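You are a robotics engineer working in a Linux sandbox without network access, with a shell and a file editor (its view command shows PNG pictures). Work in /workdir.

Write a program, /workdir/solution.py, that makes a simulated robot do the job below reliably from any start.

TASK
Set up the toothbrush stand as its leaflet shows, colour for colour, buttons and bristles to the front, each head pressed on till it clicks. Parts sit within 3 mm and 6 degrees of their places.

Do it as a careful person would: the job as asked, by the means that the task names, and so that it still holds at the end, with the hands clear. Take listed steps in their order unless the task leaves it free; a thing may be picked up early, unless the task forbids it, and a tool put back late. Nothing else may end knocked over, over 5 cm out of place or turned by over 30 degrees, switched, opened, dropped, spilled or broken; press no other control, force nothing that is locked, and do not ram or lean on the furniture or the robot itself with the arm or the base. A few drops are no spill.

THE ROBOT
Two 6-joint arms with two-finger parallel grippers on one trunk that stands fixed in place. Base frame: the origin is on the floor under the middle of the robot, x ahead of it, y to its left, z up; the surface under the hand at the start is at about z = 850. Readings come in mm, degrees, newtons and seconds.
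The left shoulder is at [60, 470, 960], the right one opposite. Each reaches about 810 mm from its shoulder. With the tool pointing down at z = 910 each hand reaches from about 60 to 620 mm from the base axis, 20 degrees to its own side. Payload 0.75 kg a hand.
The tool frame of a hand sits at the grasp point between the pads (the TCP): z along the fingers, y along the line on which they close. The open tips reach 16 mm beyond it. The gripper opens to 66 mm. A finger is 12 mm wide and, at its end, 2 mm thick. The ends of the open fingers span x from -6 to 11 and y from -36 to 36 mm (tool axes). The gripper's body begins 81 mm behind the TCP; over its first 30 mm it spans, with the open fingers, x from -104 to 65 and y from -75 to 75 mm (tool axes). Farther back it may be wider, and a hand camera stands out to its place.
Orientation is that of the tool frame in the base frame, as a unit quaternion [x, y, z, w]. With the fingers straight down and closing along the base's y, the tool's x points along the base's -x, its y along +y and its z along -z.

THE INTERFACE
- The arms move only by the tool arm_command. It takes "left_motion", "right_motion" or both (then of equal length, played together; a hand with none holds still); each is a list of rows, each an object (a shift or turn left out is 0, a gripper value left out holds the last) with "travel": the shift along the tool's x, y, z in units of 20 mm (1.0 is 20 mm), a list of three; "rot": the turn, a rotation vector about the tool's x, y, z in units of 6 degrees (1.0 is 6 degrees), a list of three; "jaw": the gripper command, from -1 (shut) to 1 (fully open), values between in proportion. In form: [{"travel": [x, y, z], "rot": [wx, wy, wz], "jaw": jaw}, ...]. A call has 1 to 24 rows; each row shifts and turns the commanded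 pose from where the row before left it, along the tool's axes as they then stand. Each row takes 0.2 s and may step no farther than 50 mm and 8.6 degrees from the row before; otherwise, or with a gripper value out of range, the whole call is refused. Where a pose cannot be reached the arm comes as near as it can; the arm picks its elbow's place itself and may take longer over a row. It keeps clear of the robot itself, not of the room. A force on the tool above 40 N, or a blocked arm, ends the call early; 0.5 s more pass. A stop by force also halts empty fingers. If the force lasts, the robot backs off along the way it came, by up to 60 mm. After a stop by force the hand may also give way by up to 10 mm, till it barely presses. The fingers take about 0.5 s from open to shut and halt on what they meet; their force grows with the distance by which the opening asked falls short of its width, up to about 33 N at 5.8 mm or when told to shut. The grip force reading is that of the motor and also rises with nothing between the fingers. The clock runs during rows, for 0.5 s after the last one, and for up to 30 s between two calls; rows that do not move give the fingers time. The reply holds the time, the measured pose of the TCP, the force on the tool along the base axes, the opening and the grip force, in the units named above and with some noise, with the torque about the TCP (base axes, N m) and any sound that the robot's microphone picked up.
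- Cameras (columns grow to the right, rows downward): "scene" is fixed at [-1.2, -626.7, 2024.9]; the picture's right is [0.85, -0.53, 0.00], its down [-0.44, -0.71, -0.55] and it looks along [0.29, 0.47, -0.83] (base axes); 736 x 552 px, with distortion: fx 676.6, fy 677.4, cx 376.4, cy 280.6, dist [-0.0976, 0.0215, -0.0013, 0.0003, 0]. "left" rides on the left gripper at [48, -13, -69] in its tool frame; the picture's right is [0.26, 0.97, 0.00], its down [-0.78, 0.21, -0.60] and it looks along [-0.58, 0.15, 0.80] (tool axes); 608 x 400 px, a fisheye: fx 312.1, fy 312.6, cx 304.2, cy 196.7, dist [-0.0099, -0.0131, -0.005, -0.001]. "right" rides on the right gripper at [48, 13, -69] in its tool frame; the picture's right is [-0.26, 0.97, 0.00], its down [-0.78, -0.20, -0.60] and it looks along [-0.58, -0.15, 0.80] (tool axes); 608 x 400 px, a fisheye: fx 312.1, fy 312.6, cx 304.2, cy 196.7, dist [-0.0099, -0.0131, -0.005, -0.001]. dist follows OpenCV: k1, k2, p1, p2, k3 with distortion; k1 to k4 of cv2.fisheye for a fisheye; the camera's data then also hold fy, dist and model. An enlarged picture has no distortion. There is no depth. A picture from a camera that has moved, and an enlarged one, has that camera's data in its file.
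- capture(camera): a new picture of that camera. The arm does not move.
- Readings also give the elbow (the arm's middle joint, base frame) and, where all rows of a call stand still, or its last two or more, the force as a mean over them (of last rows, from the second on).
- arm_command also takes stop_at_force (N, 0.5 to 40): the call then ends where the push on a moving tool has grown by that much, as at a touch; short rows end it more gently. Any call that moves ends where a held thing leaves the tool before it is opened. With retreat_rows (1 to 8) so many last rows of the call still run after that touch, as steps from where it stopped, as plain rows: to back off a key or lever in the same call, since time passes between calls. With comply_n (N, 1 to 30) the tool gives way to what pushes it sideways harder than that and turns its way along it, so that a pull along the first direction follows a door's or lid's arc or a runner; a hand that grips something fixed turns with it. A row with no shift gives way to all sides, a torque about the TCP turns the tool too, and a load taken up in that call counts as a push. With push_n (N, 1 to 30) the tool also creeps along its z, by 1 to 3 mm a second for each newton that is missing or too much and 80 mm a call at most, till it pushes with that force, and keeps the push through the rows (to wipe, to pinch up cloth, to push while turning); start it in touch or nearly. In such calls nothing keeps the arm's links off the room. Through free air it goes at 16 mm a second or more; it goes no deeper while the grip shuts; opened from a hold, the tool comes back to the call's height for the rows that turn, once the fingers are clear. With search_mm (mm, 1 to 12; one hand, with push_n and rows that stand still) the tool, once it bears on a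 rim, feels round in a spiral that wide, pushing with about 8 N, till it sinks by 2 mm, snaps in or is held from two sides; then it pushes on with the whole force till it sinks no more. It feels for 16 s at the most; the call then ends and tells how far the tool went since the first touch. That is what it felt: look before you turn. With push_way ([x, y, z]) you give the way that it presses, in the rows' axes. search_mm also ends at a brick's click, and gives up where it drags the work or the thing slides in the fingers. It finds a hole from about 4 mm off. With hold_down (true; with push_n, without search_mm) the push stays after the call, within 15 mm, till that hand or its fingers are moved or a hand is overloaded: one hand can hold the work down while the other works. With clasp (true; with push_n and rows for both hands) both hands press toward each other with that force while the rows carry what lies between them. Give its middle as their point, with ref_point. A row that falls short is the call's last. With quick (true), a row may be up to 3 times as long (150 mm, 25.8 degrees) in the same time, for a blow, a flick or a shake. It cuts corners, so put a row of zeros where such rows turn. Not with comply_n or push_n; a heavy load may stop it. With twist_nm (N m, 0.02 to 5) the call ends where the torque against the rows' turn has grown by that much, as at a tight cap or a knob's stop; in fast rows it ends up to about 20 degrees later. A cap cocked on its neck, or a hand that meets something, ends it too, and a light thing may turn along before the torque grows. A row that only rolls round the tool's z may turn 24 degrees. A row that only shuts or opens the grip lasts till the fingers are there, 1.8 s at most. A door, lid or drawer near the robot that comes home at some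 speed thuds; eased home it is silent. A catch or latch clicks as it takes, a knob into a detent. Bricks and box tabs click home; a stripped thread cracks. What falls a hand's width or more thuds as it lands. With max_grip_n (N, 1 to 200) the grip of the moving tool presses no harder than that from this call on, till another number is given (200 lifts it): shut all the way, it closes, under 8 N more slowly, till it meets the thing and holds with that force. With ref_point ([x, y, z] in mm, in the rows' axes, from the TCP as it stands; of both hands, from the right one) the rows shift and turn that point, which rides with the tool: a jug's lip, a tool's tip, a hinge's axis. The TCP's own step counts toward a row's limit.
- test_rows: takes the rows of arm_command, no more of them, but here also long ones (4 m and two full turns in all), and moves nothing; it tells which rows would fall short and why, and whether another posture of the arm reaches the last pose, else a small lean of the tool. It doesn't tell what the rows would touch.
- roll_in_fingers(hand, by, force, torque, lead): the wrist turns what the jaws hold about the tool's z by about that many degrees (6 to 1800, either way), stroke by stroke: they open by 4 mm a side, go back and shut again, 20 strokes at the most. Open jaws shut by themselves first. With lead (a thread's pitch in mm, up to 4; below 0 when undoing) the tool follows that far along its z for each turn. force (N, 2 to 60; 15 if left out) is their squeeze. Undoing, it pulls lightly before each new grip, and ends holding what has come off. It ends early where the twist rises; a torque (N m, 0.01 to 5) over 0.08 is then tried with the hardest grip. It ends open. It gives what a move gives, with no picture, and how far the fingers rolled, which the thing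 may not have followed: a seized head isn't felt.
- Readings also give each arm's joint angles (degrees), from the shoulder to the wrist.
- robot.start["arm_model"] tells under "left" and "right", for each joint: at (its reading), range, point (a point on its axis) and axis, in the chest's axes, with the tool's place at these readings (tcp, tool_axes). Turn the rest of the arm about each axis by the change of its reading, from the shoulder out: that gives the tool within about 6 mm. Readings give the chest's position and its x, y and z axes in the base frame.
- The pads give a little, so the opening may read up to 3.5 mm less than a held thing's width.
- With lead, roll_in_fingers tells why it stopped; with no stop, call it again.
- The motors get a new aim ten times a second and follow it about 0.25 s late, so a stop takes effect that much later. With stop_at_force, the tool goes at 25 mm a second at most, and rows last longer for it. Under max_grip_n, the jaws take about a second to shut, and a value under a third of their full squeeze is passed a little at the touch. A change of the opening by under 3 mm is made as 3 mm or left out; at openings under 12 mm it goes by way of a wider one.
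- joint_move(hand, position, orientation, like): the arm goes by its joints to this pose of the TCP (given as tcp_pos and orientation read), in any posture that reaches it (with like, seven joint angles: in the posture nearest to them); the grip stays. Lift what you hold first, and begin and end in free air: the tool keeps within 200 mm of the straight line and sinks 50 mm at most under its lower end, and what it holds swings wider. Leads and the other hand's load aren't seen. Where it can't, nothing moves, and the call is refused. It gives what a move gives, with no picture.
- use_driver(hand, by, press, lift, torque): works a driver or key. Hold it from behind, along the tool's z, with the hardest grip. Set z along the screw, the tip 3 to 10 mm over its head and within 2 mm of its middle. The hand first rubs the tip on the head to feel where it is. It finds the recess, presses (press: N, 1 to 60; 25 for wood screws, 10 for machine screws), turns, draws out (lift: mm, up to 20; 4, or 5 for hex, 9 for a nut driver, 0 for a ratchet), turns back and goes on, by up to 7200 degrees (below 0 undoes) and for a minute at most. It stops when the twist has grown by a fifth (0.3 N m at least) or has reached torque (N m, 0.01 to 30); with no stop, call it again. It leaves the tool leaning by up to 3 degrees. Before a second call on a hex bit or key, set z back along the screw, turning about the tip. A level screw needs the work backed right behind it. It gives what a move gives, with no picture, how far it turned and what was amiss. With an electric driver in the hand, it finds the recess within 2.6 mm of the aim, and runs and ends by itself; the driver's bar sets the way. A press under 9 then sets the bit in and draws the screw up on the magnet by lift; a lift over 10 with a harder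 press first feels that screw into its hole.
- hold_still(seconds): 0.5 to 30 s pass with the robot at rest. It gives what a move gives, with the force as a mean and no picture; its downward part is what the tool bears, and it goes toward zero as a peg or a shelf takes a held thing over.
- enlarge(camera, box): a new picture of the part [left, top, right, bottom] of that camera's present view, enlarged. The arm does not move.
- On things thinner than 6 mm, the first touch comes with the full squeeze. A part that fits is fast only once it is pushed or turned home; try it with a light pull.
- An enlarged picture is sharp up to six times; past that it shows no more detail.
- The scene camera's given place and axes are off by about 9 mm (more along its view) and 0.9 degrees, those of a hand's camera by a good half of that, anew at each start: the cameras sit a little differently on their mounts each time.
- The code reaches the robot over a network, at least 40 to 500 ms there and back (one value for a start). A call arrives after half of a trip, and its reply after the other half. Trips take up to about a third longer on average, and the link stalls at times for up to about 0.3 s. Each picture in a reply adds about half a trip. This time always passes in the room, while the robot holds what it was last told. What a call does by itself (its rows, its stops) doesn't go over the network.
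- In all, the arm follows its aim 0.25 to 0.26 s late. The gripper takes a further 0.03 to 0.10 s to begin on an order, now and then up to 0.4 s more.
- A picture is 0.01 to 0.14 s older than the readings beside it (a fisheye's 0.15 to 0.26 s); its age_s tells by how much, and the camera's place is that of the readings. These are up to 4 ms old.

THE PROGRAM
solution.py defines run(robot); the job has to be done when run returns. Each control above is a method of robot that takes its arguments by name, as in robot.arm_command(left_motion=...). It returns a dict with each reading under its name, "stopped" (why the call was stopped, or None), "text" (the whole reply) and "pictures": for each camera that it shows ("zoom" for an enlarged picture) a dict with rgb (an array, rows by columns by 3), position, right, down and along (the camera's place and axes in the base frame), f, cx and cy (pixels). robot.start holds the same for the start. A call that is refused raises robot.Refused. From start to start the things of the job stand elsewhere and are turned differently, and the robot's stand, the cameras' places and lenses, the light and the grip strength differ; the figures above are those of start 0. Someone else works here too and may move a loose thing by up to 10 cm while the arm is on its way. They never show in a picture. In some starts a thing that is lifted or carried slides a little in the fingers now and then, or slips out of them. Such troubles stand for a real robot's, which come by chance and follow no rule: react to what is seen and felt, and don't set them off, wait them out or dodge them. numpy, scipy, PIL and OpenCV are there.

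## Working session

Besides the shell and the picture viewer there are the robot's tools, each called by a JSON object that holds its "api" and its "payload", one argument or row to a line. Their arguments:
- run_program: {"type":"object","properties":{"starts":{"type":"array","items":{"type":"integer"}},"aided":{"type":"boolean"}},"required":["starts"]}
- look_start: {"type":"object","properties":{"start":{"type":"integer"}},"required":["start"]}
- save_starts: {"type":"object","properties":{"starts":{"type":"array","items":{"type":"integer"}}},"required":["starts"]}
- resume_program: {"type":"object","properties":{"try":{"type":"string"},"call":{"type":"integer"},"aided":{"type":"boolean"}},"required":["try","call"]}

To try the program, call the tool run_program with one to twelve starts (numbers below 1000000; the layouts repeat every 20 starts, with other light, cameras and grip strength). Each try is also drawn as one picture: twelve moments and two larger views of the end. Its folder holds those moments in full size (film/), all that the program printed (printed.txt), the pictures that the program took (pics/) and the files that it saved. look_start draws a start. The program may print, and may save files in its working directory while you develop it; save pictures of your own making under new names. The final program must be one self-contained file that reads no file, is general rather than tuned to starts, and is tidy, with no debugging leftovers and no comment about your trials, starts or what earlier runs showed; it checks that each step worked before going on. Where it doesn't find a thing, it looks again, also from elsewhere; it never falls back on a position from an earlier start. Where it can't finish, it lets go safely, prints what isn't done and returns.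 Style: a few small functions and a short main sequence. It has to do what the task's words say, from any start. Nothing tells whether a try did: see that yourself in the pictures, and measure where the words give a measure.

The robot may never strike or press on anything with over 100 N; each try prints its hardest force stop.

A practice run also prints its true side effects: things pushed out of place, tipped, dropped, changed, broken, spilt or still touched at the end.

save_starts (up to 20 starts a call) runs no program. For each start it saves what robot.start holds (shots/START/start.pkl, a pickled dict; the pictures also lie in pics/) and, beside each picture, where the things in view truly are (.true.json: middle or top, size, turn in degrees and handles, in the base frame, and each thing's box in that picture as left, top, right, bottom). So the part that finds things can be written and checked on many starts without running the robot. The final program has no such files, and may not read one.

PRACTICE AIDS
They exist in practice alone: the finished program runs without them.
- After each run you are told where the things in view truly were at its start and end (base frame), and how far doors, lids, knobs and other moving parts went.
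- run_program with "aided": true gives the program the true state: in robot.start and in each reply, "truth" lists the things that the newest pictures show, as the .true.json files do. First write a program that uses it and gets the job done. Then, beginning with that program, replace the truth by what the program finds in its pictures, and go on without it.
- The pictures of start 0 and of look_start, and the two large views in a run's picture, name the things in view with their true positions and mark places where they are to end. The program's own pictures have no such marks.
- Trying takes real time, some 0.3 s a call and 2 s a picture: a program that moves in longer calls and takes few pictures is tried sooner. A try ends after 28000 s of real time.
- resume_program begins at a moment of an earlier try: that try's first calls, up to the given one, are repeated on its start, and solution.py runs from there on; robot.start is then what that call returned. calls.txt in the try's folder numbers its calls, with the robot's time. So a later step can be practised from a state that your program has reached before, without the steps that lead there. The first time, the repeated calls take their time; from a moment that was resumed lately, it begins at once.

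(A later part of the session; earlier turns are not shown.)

```bash
cd /workdir; wc -l src/*.py dev/*.py; cat src/a_geo.py src/b_solid.py src/c_parts.py
```

```text
   90 src/a_geo.py
  119 src/b_solid.py
   77 src/c_parts.py
  244 src/d_see.py
   93 src/e_arm.py
  327 src/f_world.py
  130 src/g_plan.py
   64 src/h_survey.py
   70 src/i_base.py
  195 src/j_pick.py
   17 dev/data.py
   13 dev/fake.py
   81 dev/hooks.py
   54 dev/kin.py
   28 dev/models.py
   17 dev/plot.py
   19 dev/rec.py
   53 dev/shapefit.py
   14 dev/truth.py
 1705 total
import contextlib
import functools
import itertools

import cv2
import numpy as np
from scipy.linalg import block_diag
from scipy.spatial import ConvexHull
from scipy.spatial.transform import Rotation

DEG = np.pi / 180
UP = np.array([0.0, 0.0, 1.0])
TABLE = 850.0


# ---------------------------------------------------------------- poses

def rot(vector):
    return cv2.Rodrigues(np.asarray(vector, float))[0]


def ry(a):
    c, s = np.cos(a), np.sin(a)
    return np.array([[c, 0, s], [0, 1, 0], [-s, 0, c]])


def rz(a):
    c, s = np.cos(a), np.sin(a)
    return np.array([[c, -s, 0], [s, c, 0], [0, 0, 1]])


def rotvec(T):
    return Rotation.from_matrix(T[:3, :3]).as_rotvec()


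def pose(R=np.eye(3), p=(0, 0, 0)):
    T = np.eye(4)
    T[:3, :3], T[:3, 3] = R, p
    return T


def shift(x=0.0, y=0.0, z=0.0):
    return pose(p=(x, y, z))


def inv(T):
    return pose(T[:3, :3].T, -T[:3, :3].T @ T[:3, 3])


def apply(T, points):
    return np.asarray(points, float) @ T[:3, :3].T + T[:3, 3]


def nudged(T, d):
    """T shifted by d[:3] and turned by d[3:], both in its own axes."""
    return T @ pose(rot(d[3:]), d[:3])


def offset(A, B):
    """The nudge that takes A to B."""
    D = inv(A) @ B
    return np.r_[D[:3, 3], rotvec(D)]


def adjoint(T):
    """The matrix that restates a nudge of the frame T in the axes that T is given in."""
    R = T[:3, :3]
    return np.block([[R, np.cross(T[:3, 3], R.T).T], [np.zeros((3, 3)), R]])


def root(cov):
    values, vectors = np.linalg.eigh(cov)
    return vectors * np.sqrt(values.clip(1e-14))


def norm(v):
    return np.linalg.norm(v, axis=-1)


def wrap(angle, period=2 * np.pi):
    return (angle + period / 2) % period - period / 2


def heading(v):
    return np.arctan2(v[1], v[0])


def lean(T):
    return np.arccos(np.clip(T[2, 2], -1, 1))

from a_geo import *  # DEV

# ---------------------------------------------------------------- solids

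TONES = {  # log brightness, red against green, blue against yellow
    "teal": (4.95, -0.49, 0.2), "white": (5.35, 0.04, -0.09), "cream": (5.3, 0.05, -0.12), "grey": (4.95, 0.08, -0.15),
    "steel": (4.9, 0.1, -0.18), "black": (4.0, 0.08, -0.11), "yellow": (5.2, 0.13, -0.76), "pink": (5.15, 0.34, -0.12),
    "green": (4.85, -0.4, -0.3), "blue": (4.69, -0.26, 0.49), "slate": (4.9, -0.25, 0.18), "orange": (5.0, 0.35, -0.9),
    "mint": (4.7, -0.6, 0.0), "purple": (4.8, 0.3, 0.3), "button": (4.7, 0.04, -0.06), "bristle": (4.9, -0.28, 0.3)}


class Solid:
    """The convex hull of some points, less any convex hollows. One without a colour only blocks and hides."""

    def __init__(self, points, colour="", holes=(), creases=True):
        self.points, self.colour = np.array(points, float), colour
        self.holes = [Solid(h, colour) for h in holes]
        hull = ConvexHull(self.points)
        faces = hull.equations
        self.planes = np.unique(faces.round(6), axis=0)
        self.middle = (self.points.min(0) + self.points.max(0)) / 2
        self.radius = norm(self.points - self.middle).max()
        a, b = np.repeat(np.arange(len(faces)), 3), hull.neighbors.ravel()
        bend = (faces[a, :3] * faces[b, :3]).sum(1)
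        real = (a < b) & (bend < 0.999999)
        self.ends = hull.simplices[:, [[1, 2], [2, 0], [0, 1]]].reshape(-1, 2)[real]
        self.sides = np.stack([faces[a[real]], faces[b[real]]], 1)
        self.sharp = (bend[real] < 0.6) & creases
        self.facets, self.normals = self.points[hull.simplices], faces[:, :3]

    def skin(self, count):
        """Points spread over the surface, with their normals."""
        a, b, c = self.facets.transpose(1, 0, 2)
        area = np.cumsum(norm(np.cross(b - a, c - a)))
        i = np.searchsorted(area, (np.arange(count) + 0.5) / count * area[-1])
        mix = np.random.default_rng(0).dirichlet((1, 1, 1), count)
        return np.einsum("nk,nkj->nj", mix, self.facets[i]), self.normals[i]

    def span(self, starts, rays, grow):
        """The stretch of each ray that lies in the hull."""
        gap = starts @ self.planes[:, :3].T + self.planes[:, 3] - grow
        rate = rays @ self.planes[:, :3].T + 1e-12
        t = -gap / rate
        return np.where(rate < 0, t, 0).max(1).clip(0), np.where(rate > 0, t, 1).min(1).clip(None, 1)

    def hides(self, starts, rays, grow):
        t = (((self.middle - starts) * rays).sum(1) / (rays * rays).sum(1)).clip(0, 1)
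        hit = norm(starts + t[:, None] * rays - self.middle) < self.radius + grow
        if hit.any():
            starts, rays = starts[hit], rays[hit]
            enter, leave = self.span(starts, rays, grow)
            solid = leave > enter
            for hole in self.holes:
                first, last = hole.span(starts, rays, 0.05 - min(grow, 0))
                solid &= (first > enter) | (last < leave)
            hit[hit] = solid
        return hit

    def distance(self, points):
        gap = (points @ self.planes[:, :3].T + self.planes[:, 3]).max(-1)
        for hole in self.holes:
            gap = np.maximum(gap, 0.01 - hole.distance(points))
        return gap


class Shape:
    """A rigid thing made of solids."""

    def __init__(self, *solids):
        self.solids = solids
        self.points = np.vstack([s.points for s in solids])
        self.low, self.high = self.points.min(0), self.points.max(0)
        self.middle = (self.low + self.high) / 2
        self.radius = norm(self.points - self.middle).max()
        parts = [(s, 1) for s in solids] + [(h, -1) for s in solids for h in s.holes]
        self.ends = np.vstack([s.points[s.ends] for s, _ in parts])
        self.sides = np.vstack([s.sides for s, _ in parts])
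        self.sharp = np.hstack([s.sharp for s, _ in parts])
        self.outer = np.hstack([np.full(len(s.ends), sign > 0) for s, sign in parts])
        self.painted = np.hstack([np.full(len(s.ends), s.colour != "") for s, _ in parts])
        self.tones = np.vstack([np.tile(TONES.get(s.colour, (0, 0, 0)), (len(s.ends), 1)) for s, _ in parts])

    def paint(self):
        """Points on the open surface, with their normals and tones."""
        parts = []
        for solid in self.solids:
            points, normals = solid.skin(200)
            free = np.flatnonzero(self.distance(points) > -0.005)
            free = free[solid.distance(points[free]) < 0.005]
            free = free[np.linspace(0, len(free) - 1, 40 if solid is self.solids[0] else 10).astype(int)]
            parts.append((points[free], normals[free], np.tile(TONES[solid.colour], (len(free), 1))))
        return [np.vstack(p) for p in zip(*parts)]

    def hides(self, points, eye, grow=-0.12):
        hidden = np.zeros(len(points), bool)
        for solid in self.solids:
            hidden |= solid.hides(points, eye - points, grow)
        return hidden

    def distance(self, points):
        return np.min([s.distance(points) for s in self.solids], 0)


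def lathe(*profile, at=(0, 0), n=36):
    """Points of a turned body; the profile lists (radius, height)."""
    a = np.arange(n) * 2 * np.pi / n
    return np.vstack([np.c_[at[0] + r * np.cos(a), at[1] + r * np.sin(a), np.full(n, z)] for r, z in profile])


def block(x, y, z0, z1, at=(0, 0), fillet=0.0):
    """Points of a box with half sizes x and y."""
    signs = np.array(list(itertools.product((-1, 1), repeat=3)))
    corners = signs * (np.array([x, y, (z1 - z0) / 2]) - fillet) + (*at, (z0 + z1) / 2)
    if not fillet:
        return corners
    arc = np.array([v for v in itertools.product(range(4), repeat=3) if sum(v) == 3])
    return (corners[:, None] + fillet * signs[:, None] * arc / norm(arc)[:, None]).reshape(-1, 3)

from b_solid import *  # DEV

# ---------------------------------------------------------------- the kit (mm; z up from the foot, front towards -y)

def turned(colour, *profile, **options):
    return Solid(lathe(*profile, **options), colour, creases=False)


def sleeve(colour, inner, outer, z0, z1, at=(0, 0)):
    return Solid(lathe((outer, z0), (outer, z1), at=at), colour, [lathe((inner, z0), (inner, z1), at=at)])


def fence(x, y, wall, z1, at):
    return Solid(block(x + wall, y + wall, DECK, z1, at), "grey", [block(x, y, DECK, z1, at)])


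def oval(x, y, z):
    return lathe((1, z)) * (x, y, 1)


def handle_shape(colour):
    button = lathe((5.1, 12), (5.1, 14.7), at=(0, 97.8), n=20)[:, [0, 2, 1]] * (1, -1, 1)
    return Shape(Solid(lathe((13.9, 0), (13.9, 123.5), (11, 136)), colour),
                 turned(colour, (6.45, 136), (6.45, 144.1), (5.55, 145)),
                 turned("steel", (2.15, 145), (2.15, 164.3), (1.55, 164.9), n=16),
                 Solid(button, "button", creases=False))


def finger(side, rear):
    """The end of a finger, or all of it, when the jaws are shut."""
    sections = [(16.5, -2.6, 7.2, 0, 1.6), (-30, -19.4, 16.1, 4.6, 22.5)]
    if rear:
        sections = [(-27, -18.8, 16, 4, 21.7), (-45, -27, 27, 5.5, 26), (-55, -30, 28, 6, 26), (-78, -24, 21, 6, 26)]
    return np.array([(x, side * y, z) for z, x0, x1, y0, y1 in sections for x in (x0, x1) for y in (y0, y1)])


@functools.lru_cache(8)
def jaws_shape(width):
    return Shape(*[Solid(finger(side, rear) + (0, side * width / 2, 0), "" if rear else "black", creases=False)
                   for side in (1, -1) for rear in (False, True)])


BOXES = [((-38, -76, -100), (20, 76, -71), 12), ((10, -25, -108), (34, 25, -86), 10), ((30, -22, -92), (65, 22, -69), 9),
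         ((-104, -22, -140), (-40, 22, -90), 14), ((-38, -40, -135), (20, 40, -100), 16), ((-32, -32, -225), (32, 32, -135), 24)]
PALM = Shape(*[Solid(list(itertools.product(*zip(low, high)))) for low, high, _ in BOXES])
DECK = 22.0
ROW, CUP_AT, TUBE_AT, FLOSS_AT = (0, 27.9), (-78, -28.9), (0, -30), (75, -30)
BASE = Shape(Solid(block(120, 60, 1.8, DECK, fillet=4.3), "cream", creases=False),
             fence(96.05, 23.1, 2.75, 26.3, ROW), fence(22.1, 10.1, 2.65, 33.4, FLOSS_AT),
             sleeve("grey", 25, 28, DECK, 29.7, CUP_AT), sleeve("grey", 16.6, 19.8, DECK, 37.5, TUBE_AT),
             *[turned("grey", (3.95, DECK), (3.95, 28.5), (3.15, 29.3), at=(x, ROW[1]), n=20) for x in (-65, 0, 65)])
BAR = Shape(Solid(block(95, 22, 0, 18), "teal", [lathe((14.45, 0), (14.45, 18), at=(x, 0)) for x in (-65, 0, 65)]))
HEAD = Shape(turned("white", (7.65, 0), (7.65, 20.9), (4.05, 36)), turned("white", (3.65, 36), (3.65, 57), n=20),
             Solid(block(6.1, 3.1, 54.8, 76, (0, 0.55), 2.5), "white", creases=False),
             Solid(block(4.8, 4.5, 57.1, 74.3, (0, -6.5)), "white", creases=False),
             Solid(block(1.6, 4.6, 56.9, 74.5, (0, -6.6)), "bristle", creases=False))
COVER = Shape(Solid(block(10.3, 10.3, 0, 23.7), "slate", creases=False))
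CUP = Shape(Solid(lathe((24, 0), (28, 80), n=48), "orange", [lathe((21.3, 3), (25.2, 80), n=48)]))
TUBE = Shape(turned("mint", (16, 0), (16, 19.1)), Solid(oval(15.4, 15.4, 19.1).tolist() + oval(15.4, 15.4, 24.9).tolist(), "white"),
             Solid(np.vstack([oval(15.4, 15.4, 24.9), oval(19.7, 9.8, 69.2)]), "mint"),
             Solid(np.vstack([oval(19.7, 9.8, 69.2), oval(23.6, 0.8, 124)]), "white"))
FLOSS = Shape(Solid(block(20.9, 9, 0, 48, fillet=4.9), "purple", creases=False))
COLLAR = Shape(Solid(lathe((18, 0), (18, 21), n=12)))
LEAFLET = Shape(Solid([(x, y, z) for x, z in ((0, 0), (0, 10), (110, 330), (200, 330), (200, 0)) for y in (-240, 240)]))


class Kind:
    """A sort of part: its shape, the turn after which it looks the same (0 if any), and how finely to try turns."""

    def __init__(self, shape, period, tries, level=TABLE + 4):
        self.shape, self.period, self.tries, self.level = shape, period * DEG, tries, level


KINDS = {"base": Kind(BASE, 360, 48, TABLE), "bar": Kind(BAR, 180, 15), "cup": Kind(CUP, 0, 1),
         "tube": Kind(TUBE, 180, 6), "floss": Kind(FLOSS, 180, 6), "cover": Kind(COVER, 90, 3), "head": Kind(HEAD, 360, 6),
         **{f"{c} handle": Kind(handle_shape(c), 360, 1) for c in ("white", "black", "pink")},
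         **{f"{c} ring": Kind(Shape(sleeve(c, 6.75, 11, 0, 8.8)), 0, 1, TABLE + 10) for c in ("blue", "yellow", "green")}}
```

```bash
cd /workdir; cat src/d_see.py src/e_arm.py
```

```text
from c_parts import *  # DEV

# ---------------------------------------------------------------- pictures

def likeness(tones, wanted):
    return 1 / (1 + ((((tones - wanted) / (0.3, 0.09, 0.09)) ** 2).sum(-1) / 6) ** 2)


class Picture:
    """A picture with its lens, and the edges in it."""

    def __init__(self, data):
        self.rgb = data["rgb"]
        self.place = pose(np.array([data["right"], data["down"], data["along"]]).T, data["position"])
        self.place[:3, :3] = rot(rotvec(self.place))
        self.fisheye, self.dist = data.get("model") == "fisheye", data.get("dist")
        self.focal = np.array([data["f"], data.get("fy", data["f"])])
        self.centre = np.array([data["cx"], data["cy"]])
        self.size = np.array(self.rgb.shape[1::-1])
        level = np.log(self.rgb.astype(np.float32) + 30)
        self.tones = level @ np.float32([[0.3, 0.9, -0.45], [0.5, -0.9, -0.45], [0.2, 0, 0.9]])
        self.smooth = cv2.GaussianBlur(self.tones, (0, 0), 0.7)
        self.cache = {}

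    def project(self, points):
        """Pixels of points given in the camera's axes."""
        xy, z = points[..., :2], points[..., 2:]
        if not self.fisheye:
            return self.centre + self.focal * xy / np.maximum(z, 1e-3)
        r = norm(xy)[..., None] + 1e-9
        t = np.arctan2(r, z)
        return self.centre + self.focal * xy / r * t * np.polyval([*self.dist[::-1], 1], np.minimum(t, 1.2) ** 2)

    def holds(self, pixels, margin=3):
        inside = ((pixels > margin) & (pixels < self.size - 1 - margin)).all(-1)
        if self.fisheye:
            inside &= norm((pixels - self.centre) / self.focal) < 0.97
        return inside

    def match(self, pixels, tones):
        """How much the pixels look like the tones."""
        u, v = np.moveaxis((pixels + 0.5).clip(0, self.size - 1).astype(int), -1, 0)
        return likeness(self.smooth[v, u], tones)

    def edge_maps(self, level):
        """Edge strength across each of eight directions, spread over 2 ** level pixels."""
        if level not in self.cache:
            step = 2 ** max(level - 1, 0)
            tones = self.tones if level < 2 else cv2.GaussianBlur(self.tones, (0, 0), step / 3)[::step, ::step]
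            gx, gy = (cv2.Sobel(tones, -1, i, 1 - i, scale=1 / 8) for i in (1, 0))
            xx, xy, yy = (cv2.transform(a * b, np.ones((1, 3))) for a, b in ((gx, gx), (gx, gy), (gy, gy)))
            maps = []
            for a in np.arange(8) * np.pi / 8:
                c, s = np.float32([np.cos(a), np.sin(a)])
                across = c * c * xx + 2 * c * s * xy + s * s * yy
                strength = across / (xx + yy + 0.03 ** 2) * (across / (xx + yy + 1e-9)) ** 2
                if level:
                    strength = cv2.dilate(strength, np.ones((3, 3), np.uint8))
                maps.append(cv2.GaussianBlur(strength, (0, 0), 1.0 if level else 0.7))
            self.cache[level] = np.array(maps), step
        return self.cache[level]

    def profiles(self, pixels, normals, reach):
        """The tones along each normal, in half-pixel steps."""
        steps = np.arange(-2 * reach, 2 * reach + 1) / 2
        tones = 0
        for side in (-1.5, 0, 1.5):
            at = (pixels + side * normals[:, ::-1] * (1, -1))[:, None] + steps[:, None] * normals[:, None]
            tones = tones + cv2.remap(self.tones, at.astype(np.float32), None, cv2.INTER_CUBIC,
                                      borderMode=cv2.BORDER_REPLICATE) / 3
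        return steps, tones


class Outline:
    """Points on the edges of a shape that a picture should show, with the shape at T in the camera's axes."""

    def __init__(self, shape, T, picture, screens=(), count=500):
        eye = inv(T)[:3, 3]
        facing = shape.sides[..., :3] @ eye + shape.sides[..., 3] > 0
        rim = (facing[:, 0] != facing[:, 1]) & shape.outer
        edges = np.flatnonzero((rim | shape.sharp & (facing[:, 0] | ~shape.outer)) & shape.painted)
        a, b = shape.ends[edges, 0], shape.ends[edges, 1]
        pieces = np.ceil(norm(b - a) / 8).astype(int)
        part = np.arange(pieces.sum()) - np.repeat(np.cumsum(pieces) - pieces, pieces)
        edges, way = np.repeat(edges, pieces), np.repeat((b - a) / pieces[:, None], pieces, 0)
        a = np.repeat(a, pieces, 0) + way * part[:, None]
        ua, ub = picture.project(apply(T, a)), picture.project(apply(T, a + way))
        near = picture.holds(ua, -20) & picture.holds(ub, -20) | picture.holds((ua + ub) / 2)
        length = norm(ub - ua) * near
        run = np.cumsum(length)
        self.spacing = max(run[-1] / count, 1.5)
        at = np.arange(self.spacing / 2, run[-1], self.spacing)
        i = np.searchsorted(run, at)
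        points = a[i] + way[i] * (1 - (run[i] - at) / length[i])[:, None]
        bare = ~shape.hides(points, eye)
        seen = bare & picture.holds(picture.project(apply(T, points)))
        for other, S, grow in screens:
            if seen.any():
                seen[seen] = ~other.hides(apply(inv(S) @ T, points[seen]), inv(S)[:3, 3], grow)
        self.share = seen.sum() / max(bare.sum(), 1) * (norm(way) @ near) / norm(way).sum()
        self.picture, self.points, self.edge = picture, points[seen], edges[i[seen]]
        self.way = way[i[seen]] / norm(way[i[seen]])[:, None]
        self.out = shape.sides[self.edge, :, :3].sum(1)
        self.rim, self.tones = rim[self.edge], shape.tones[self.edge]
        self.place(T)

    def place(self, T):
        """Pixels, outward normals and how the pixels move with a nudge of the shape."""
        near = self.picture.project(apply(T, self.points[:, None] + 0.01 * np.eye(4, 3, -1)))
        self.pixels, slope = near[:, 0], (near[:, 1:] - near[:, :1]).transpose(0, 2, 1) / 0.01
        self.motion = np.concatenate([slope, np.cross(self.points[:, None], slope)], 2)
        along, out = (np.einsum("nij,nj->ni", slope, v) for v in (self.way, self.out))
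        normals = along[:, ::-1] * (1, -1) / (norm(along)[:, None] + 1e-9)
        self.normals = normals * np.where((normals * out).sum(1) < 0, -1, 1)[:, None]
        self.rate = np.einsum("ni,nij->nj", self.normals, self.motion)

    def scores(self, nudges, level):
        """How well the outline lies on edges, with its own colours inside, after each nudge."""
        maps, step = self.picture.edge_maps(level)
        some = slice(None, None, len(self.points) // 100 + 1)
        at = self.pixels[some] + np.tensordot(nudges, self.motion[some], (1, 2))
        u, v = np.moveaxis((at / step + 0.5).clip(0, np.array(maps.shape[:0:-1]) - 1).astype(int), -1, 0)
        way = np.round(heading(self.normals[some].T) * 8 / np.pi).astype(int) % 8
        inner = at[:, ::3] - (2 + step / 2) * self.normals[some][::3]
        return maps[way, v, u].mean(1) + 0.3 * self.picture.match(inner, self.tones[some][::3]).mean(1)

    def misses(self, sigma):
        """Distance along each normal to the likeliest edge, the trust in it and the colour's match inside it."""
        steps, tones = self.picture.profiles(self.pixels, self.normals, int(np.ceil(2.5 * sigma)) + 2)
        strength = norm(tones[:, 2:] - tones[:, :-2])
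        left, mid, right, steps = strength[:, 2:-4], strength[:, 3:-3], strength[:, 4:-2], steps[4:-4]
        match = likeness(tones[:, :-8], self.tones[:, None])
        worth = (mid >= left) * (mid > right) * mid / (mid + 0.06) * np.exp(-0.5 * (steps / sigma) ** 2)
        worth *= np.where(self.rim[:, None], 0.4 + 0.6 * match, 1)
        n, k = np.arange(len(mid)), worth.argmax(1)
        left, mid, right = left[n, k], mid[n, k], right[n, k]
        miss = steps[k] + 0.25 * ((left - right) / (left - 2 * mid + right - 1e-9)).clip(-1, 1)
        return miss, (worth[n, k] > 0) * mid ** 4 / (mid ** 4 + 0.05 ** 4), match[n, k]


def search(shape, T, L, picture, screens):
    """Coarse to fine search for the nudge L z that lays the outline best on the picture's edges."""
    z, spread, rng = np.zeros(6), np.eye(6) * 1.4, np.random.default_rng(0)
    for _ in range(6):
        outline = Outline(shape, nudged(T, L @ z), picture, screens, 250)
        if len(outline.points) < 15:
            break
        reach = np.sqrt(((outline.motion @ L @ spread) ** 2).sum((1, 2)).mean())
        if reach < 1.5:
            break
        level = int(np.clip(np.log2(reach / 2.5) + 0.5, 0, 4))
        steps = np.vstack([np.zeros(6), rng.standard_normal((800, 6)) @ spread.T])
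        merit = outline.scores(steps @ L.T, level) - 0.002 * ((z + steps) ** 2).sum(1)
        best = steps[np.argsort(-merit)[:12]]
        z = z + best[0]
        spread = root(0.5 * (best - best[0]).T @ (best - best[0]) / 11 + 0.08 * spread @ spread.T)
    return z


class Fit:
    """The pose of a shape near T that best explains a picture; T is doubtful by the covariance cov."""

    def __init__(self, shape, T, cov, picture, screens):
        L = root(cov)
        self.T, self.length, self.share, self.edges, self.colour = T, 0, 0, 0, 0
        z = search(shape, T, L, picture, screens)
        scale = picture.focal[0] / norm(apply(T, shape.middle))
        for n, sigma in enumerate((2.5, 1.8, 1.3, 1.0, 1.0)):
            if n in (0, 3):
                outline = Outline(shape, nudged(T, L @ z), picture, screens)
                if len(outline.points) < 15:
                    return
            outline.place(nudged(T, L @ z))
            miss, trust, match = outline.misses(sigma)
            A, step = outline.rate @ L, np.zeros(6)
            unit = min(outline.spacing / 20, 40 / len(miss)) / (0.35 ** 2 + (0.1 * scale) ** 2)
            for _ in range(3):
                weight = unit * trust / (1 + ((miss - A @ step) / (0.7 * sigma + 0.05 * scale)) ** 2) ** 2
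                step = np.linalg.solve(A.T @ (weight[:, None] * A) + np.eye(6), A.T @ (weight * miss) - z)
            z = z + step
        self.information = outline.rate.T @ (weight[:, None] * outline.rate)
        self.pull = outline.rate.T @ (weight * (miss + A @ (z - step)))
        self.surprise, self.T, self.length, self.share = norm(z), nudged(T, L @ z), len(miss) * outline.spacing, outline.share
        self.edges = (trust * (np.abs(miss - A @ step) < 0.8 + 0.1 * scale)).mean()
        self.colour = match[outline.rim].sum() / max(outline.rim.sum(), 1)

    @property
    def quality(self):
        return self.edges * min(1, self.colour / 0.6)


def paint_scores(shape, poses, picture):
    """How well the shape's colours, and others around it, show at each of the poses (in the camera's axes)."""
    points, normals, tones = shape.paint
    turns = poses[:, :3, :3].transpose(0, 2, 1)
    points = points @ turns + poses[:, None, :3, 3]
    facing = (-((normals @ turns) * points).sum(2) / norm(points)).clip(0, 0.5)
    pixels = picture.project(points)
    inside = (facing * (picture.match(pixels, tones) * picture.holds(pixels) - 0.3)).mean(1) / 0.14
    ways = lathe((1, 0), n=10)[:, :2]
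    margin = 2 + 3 * picture.focal[0] / norm(poses[:, :3, 3])
    halo = np.take_along_axis(pixels, (pixels @ ways.T).argmax(1)[..., None], 1) + margin[:, None, None] * ways
    halo = np.concatenate([halo, (halo + np.roll(halo, 1, 1)) / 2], 1)
    return inside - picture.match(halo, tones[0]).mean(1)


def colour_sightings(shape, rests, spots, picture, camera):
    """Scores by colour, with the poses: each one of the rests, shifted to one of the spots."""
    body = shape.solids[0]
    probe = body.middle + lathe((0.37 * np.ptp(body.points, axis=0)[:2].min(), 0), n=5)
    for rest in rests:
        pixels = picture.project(apply(inv(camera), spots[:, None] + apply(rest, probe)))
        match = (picture.match(pixels, TONES[body.colour]) * picture.holds(pixels)).mean(1)
        keep = np.flatnonzero(match > 0.45)
        poses = np.tile(rest, (len(keep), 1, 1))
        poses[:, :3, 3] += spots[keep]
        poses = poses[::len(poses) // 1500 + 1]
        yield from zip(paint_scores(shape, inv(camera) @ poses, picture), poses)


def edge_sightings(shape, rests, spots, picture, camera):
    """The same by edges, for a flat thing; the picture is first redrawn as if it looked straight down."""
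    down, f = pose(np.diag([1.0, -1, -1]), camera[:3, 3]), (camera[2, 3] - TABLE) / 2.2
    v, u = np.mgrid[-190:190, -190:190]
    at = picture.project(apply(inv(camera) @ down, np.dstack([u, v, 0 * u + f]))).astype(np.float32)
    plan = Picture({"rgb": cv2.remap(picture.rgb, at, None, cv2.INTER_LINEAR), "f": f, "cx": 190, "cy": 190,
                    **dict(zip(("right", "down", "along", "position"), down[:3].T))})
    spots = spots[picture.holds(picture.project(apply(inv(camera), spots + TABLE * UP)))]
    below = camera[:3, 3] * (1, 1, 0)
    for rest in rests if len(spots) else []:
        outline = Outline(shape, inv(down) @ shift(*below) @ rest, plan)
        scores = outline.scores(np.c_[(spots - below) @ rest[:3, :3], 0 * spots], 1)
        yield scores.max(), shift(*spots[scores.argmax()]) @ rest


def likeliest(sightings, points, count):
    """The best few poses that put the points in different places."""
    best = []
    for score, T in sorted(sightings, key=lambda s: -s[0]):
        if score < 0.15 or len(best) == count:
            break
        if all(norm(apply(T, points) - apply(other, points)).max() > 20 for other in best):
            best.append(T)
    return best
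from d_see import *  # DEV

# ---------------------------------------------------------------- the arms

UPPER, CROOK, FOREARM, HAND = np.hypot(300, 59.55), np.arctan2(59.55, 300), 300.0, 199.8
LOWEST, HIGHEST = np.array([[-170, -95, 24, -165, 10, -170], [170, 64, 165, 165, 120, 170]]) * DEG
FRICTION = np.array([0.3, 0.62, 0.38, 0.1, 0.05, 0.35]) * DEG  # how far each joint trails its aim
STIFFNESS = np.array([130, 270, 230, 45, 70, 10]) * 1000.0  # N mm per radian
WEIGHTS = np.array([12.5, 9.2, 6.0])  # N, as borne at the elbow, the wrist and the middle of the hand


def aimed(p, azimuth, tilt):
    """The tool at p with level jaws, leaning from straight down towards the azimuth."""
    return pose(rz(azimuth) @ ry(np.pi - tilt), p)


def linkage(shoulder, q):
    """The tool's pose, and a point on each joint's axis with that axis."""
    waist = rz(q[0])
    elbow = shoulder + waist @ ry(q[1] + CROOK)[:, 2] * UPPER
    fore = waist @ ry(q[1] + q[2])
    wrist, rolled = elbow + fore[:, 2] * FOREARM, fore @ rz(q[3])
    R = rolled @ ry(q[4]) @ rz(q[5])
    axes = np.array([UP, waist[:, 1], waist[:, 1], fore[:, 2], rolled[:, 1], R[:, 2]])
    return pose(R, wrist + R[:, 2] * HAND), np.array([shoulder, shoulder, elbow, wrist, wrist, wrist]), axes


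def angles(shoulder, T, flip=1):
    """The joint angles for a pose of the tool; beyond reach the elbow comes out straight."""
    wrist = T[:3, 3] - HAND * T[:3, 2] - shoulder
    d, slope = norm(wrist), np.arctan2(norm(wrist[:2]), wrist[2])
    a, b = (np.arccos(np.clip((u * u + d * d - v * v) / (2 * u * d), -1, 1)) for u, v in ((UPPER, FOREARM), (FOREARM, UPPER)))
    M = (rz(heading(wrist)) @ ry(slope + b)).T @ T[:3, :3]
    return np.array([heading(wrist), slope - a - CROOK, a + b + CROOK, np.arctan2(flip * M[1, 2], flip * M[0, 2]),
                     flip * lean(M), np.arctan2(flip * M[2, 1], -flip * M[2, 0])])


class Motors:
    """One arm as its motors know it: what they read, and what they must be told to get somewhere."""

    def __init__(self, robot, hand):
        self.robot, self.hand, self.side = robot, hand, 1 if hand == "left" else -1
        self.shoulder = np.array([60.0, 470.0 * self.side, 960.0])
        self.bias, self.way = np.zeros(6), np.zeros(6)
        self.note(robot.start)
        self.aim = self.q - self.sag(self.q)

    def note(self, reply):
        reading = {key[len(self.hand) + 1:]: value for key, value in reply.items() if key.startswith(self.hand + "_")}
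        self.read = pose(Rotation.from_quat(reading["orientation"]).as_matrix(), reading["tcp_pos"])
        self.posture = reading["joint angles"]
        self.q = angles(self.shoulder, self.read, np.copysign(1, self.posture[5]))
        self.width, self.force = reading["gripper_width"], np.array(reading["force"])

    def place(self, q):
        return linkage(self.shoulder, q)[0]

    def sag(self, q):
        T, points, axes = linkage(self.shoulder, q)
        arms = np.array([points[2] - points[1], points[3] - points[2], 100 * T[:3, 2]]) * WEIGHTS[:, None]
        moments = np.cross(np.cumsum(arms[::-1], 0)[::-1], -UP)
        return (moments[[0, 0, 1, 2, 2, 2]] * axes).sum(1) / STIFFNESS

    def give(self, q, force, point):
        """How far the aim has to lie beyond q for the tool to push with a force at a point."""
        _, points, axes = linkage(self.shoulder, q)
        return np.cross(axes, point - points) @ force / STIFFNESS

    def aims(self, path, extra=0.0):
        """Aims that make the joints pass along a path against their sag and friction."""
        aims, last = [], self.q
        for q in path:
            self.way = np.clip((q - last) / (0.08 * DEG), -1, 1)
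            aims.append(q - self.sag(q) + self.bias + self.way * FRICTION)
            last = q
        return np.add(aims, extra)

    def rows(self, aims):
        """The rows of arm_command that lead through the aims."""
        rows = []
        for aim in aims:
            A, B = self.place(self.aim), self.place(aim)
            step = offset(A, B)
            n = int(max(norm(step[:3]) / 48, norm(step[3:]) / (8.4 * DEG))) + 1
            for k in range(n):
                travel = rot(step[3:] * k / n).T @ step[:3] / n
                rows.append({"travel": (travel / 20).tolist(), "rot": (step[3:] / n / (6 * DEG)).tolist()})
            self.aim = aim
        return rows

    def learn(self, goal):
        """Take in how far the joints that moved freely came to rest from the goal."""
        self.bias += np.where(np.abs(self.way) > 0.99, 0.4, 0.2) * (goal - self.q).clip(-0.6 * DEG, 0.6 * DEG)
```

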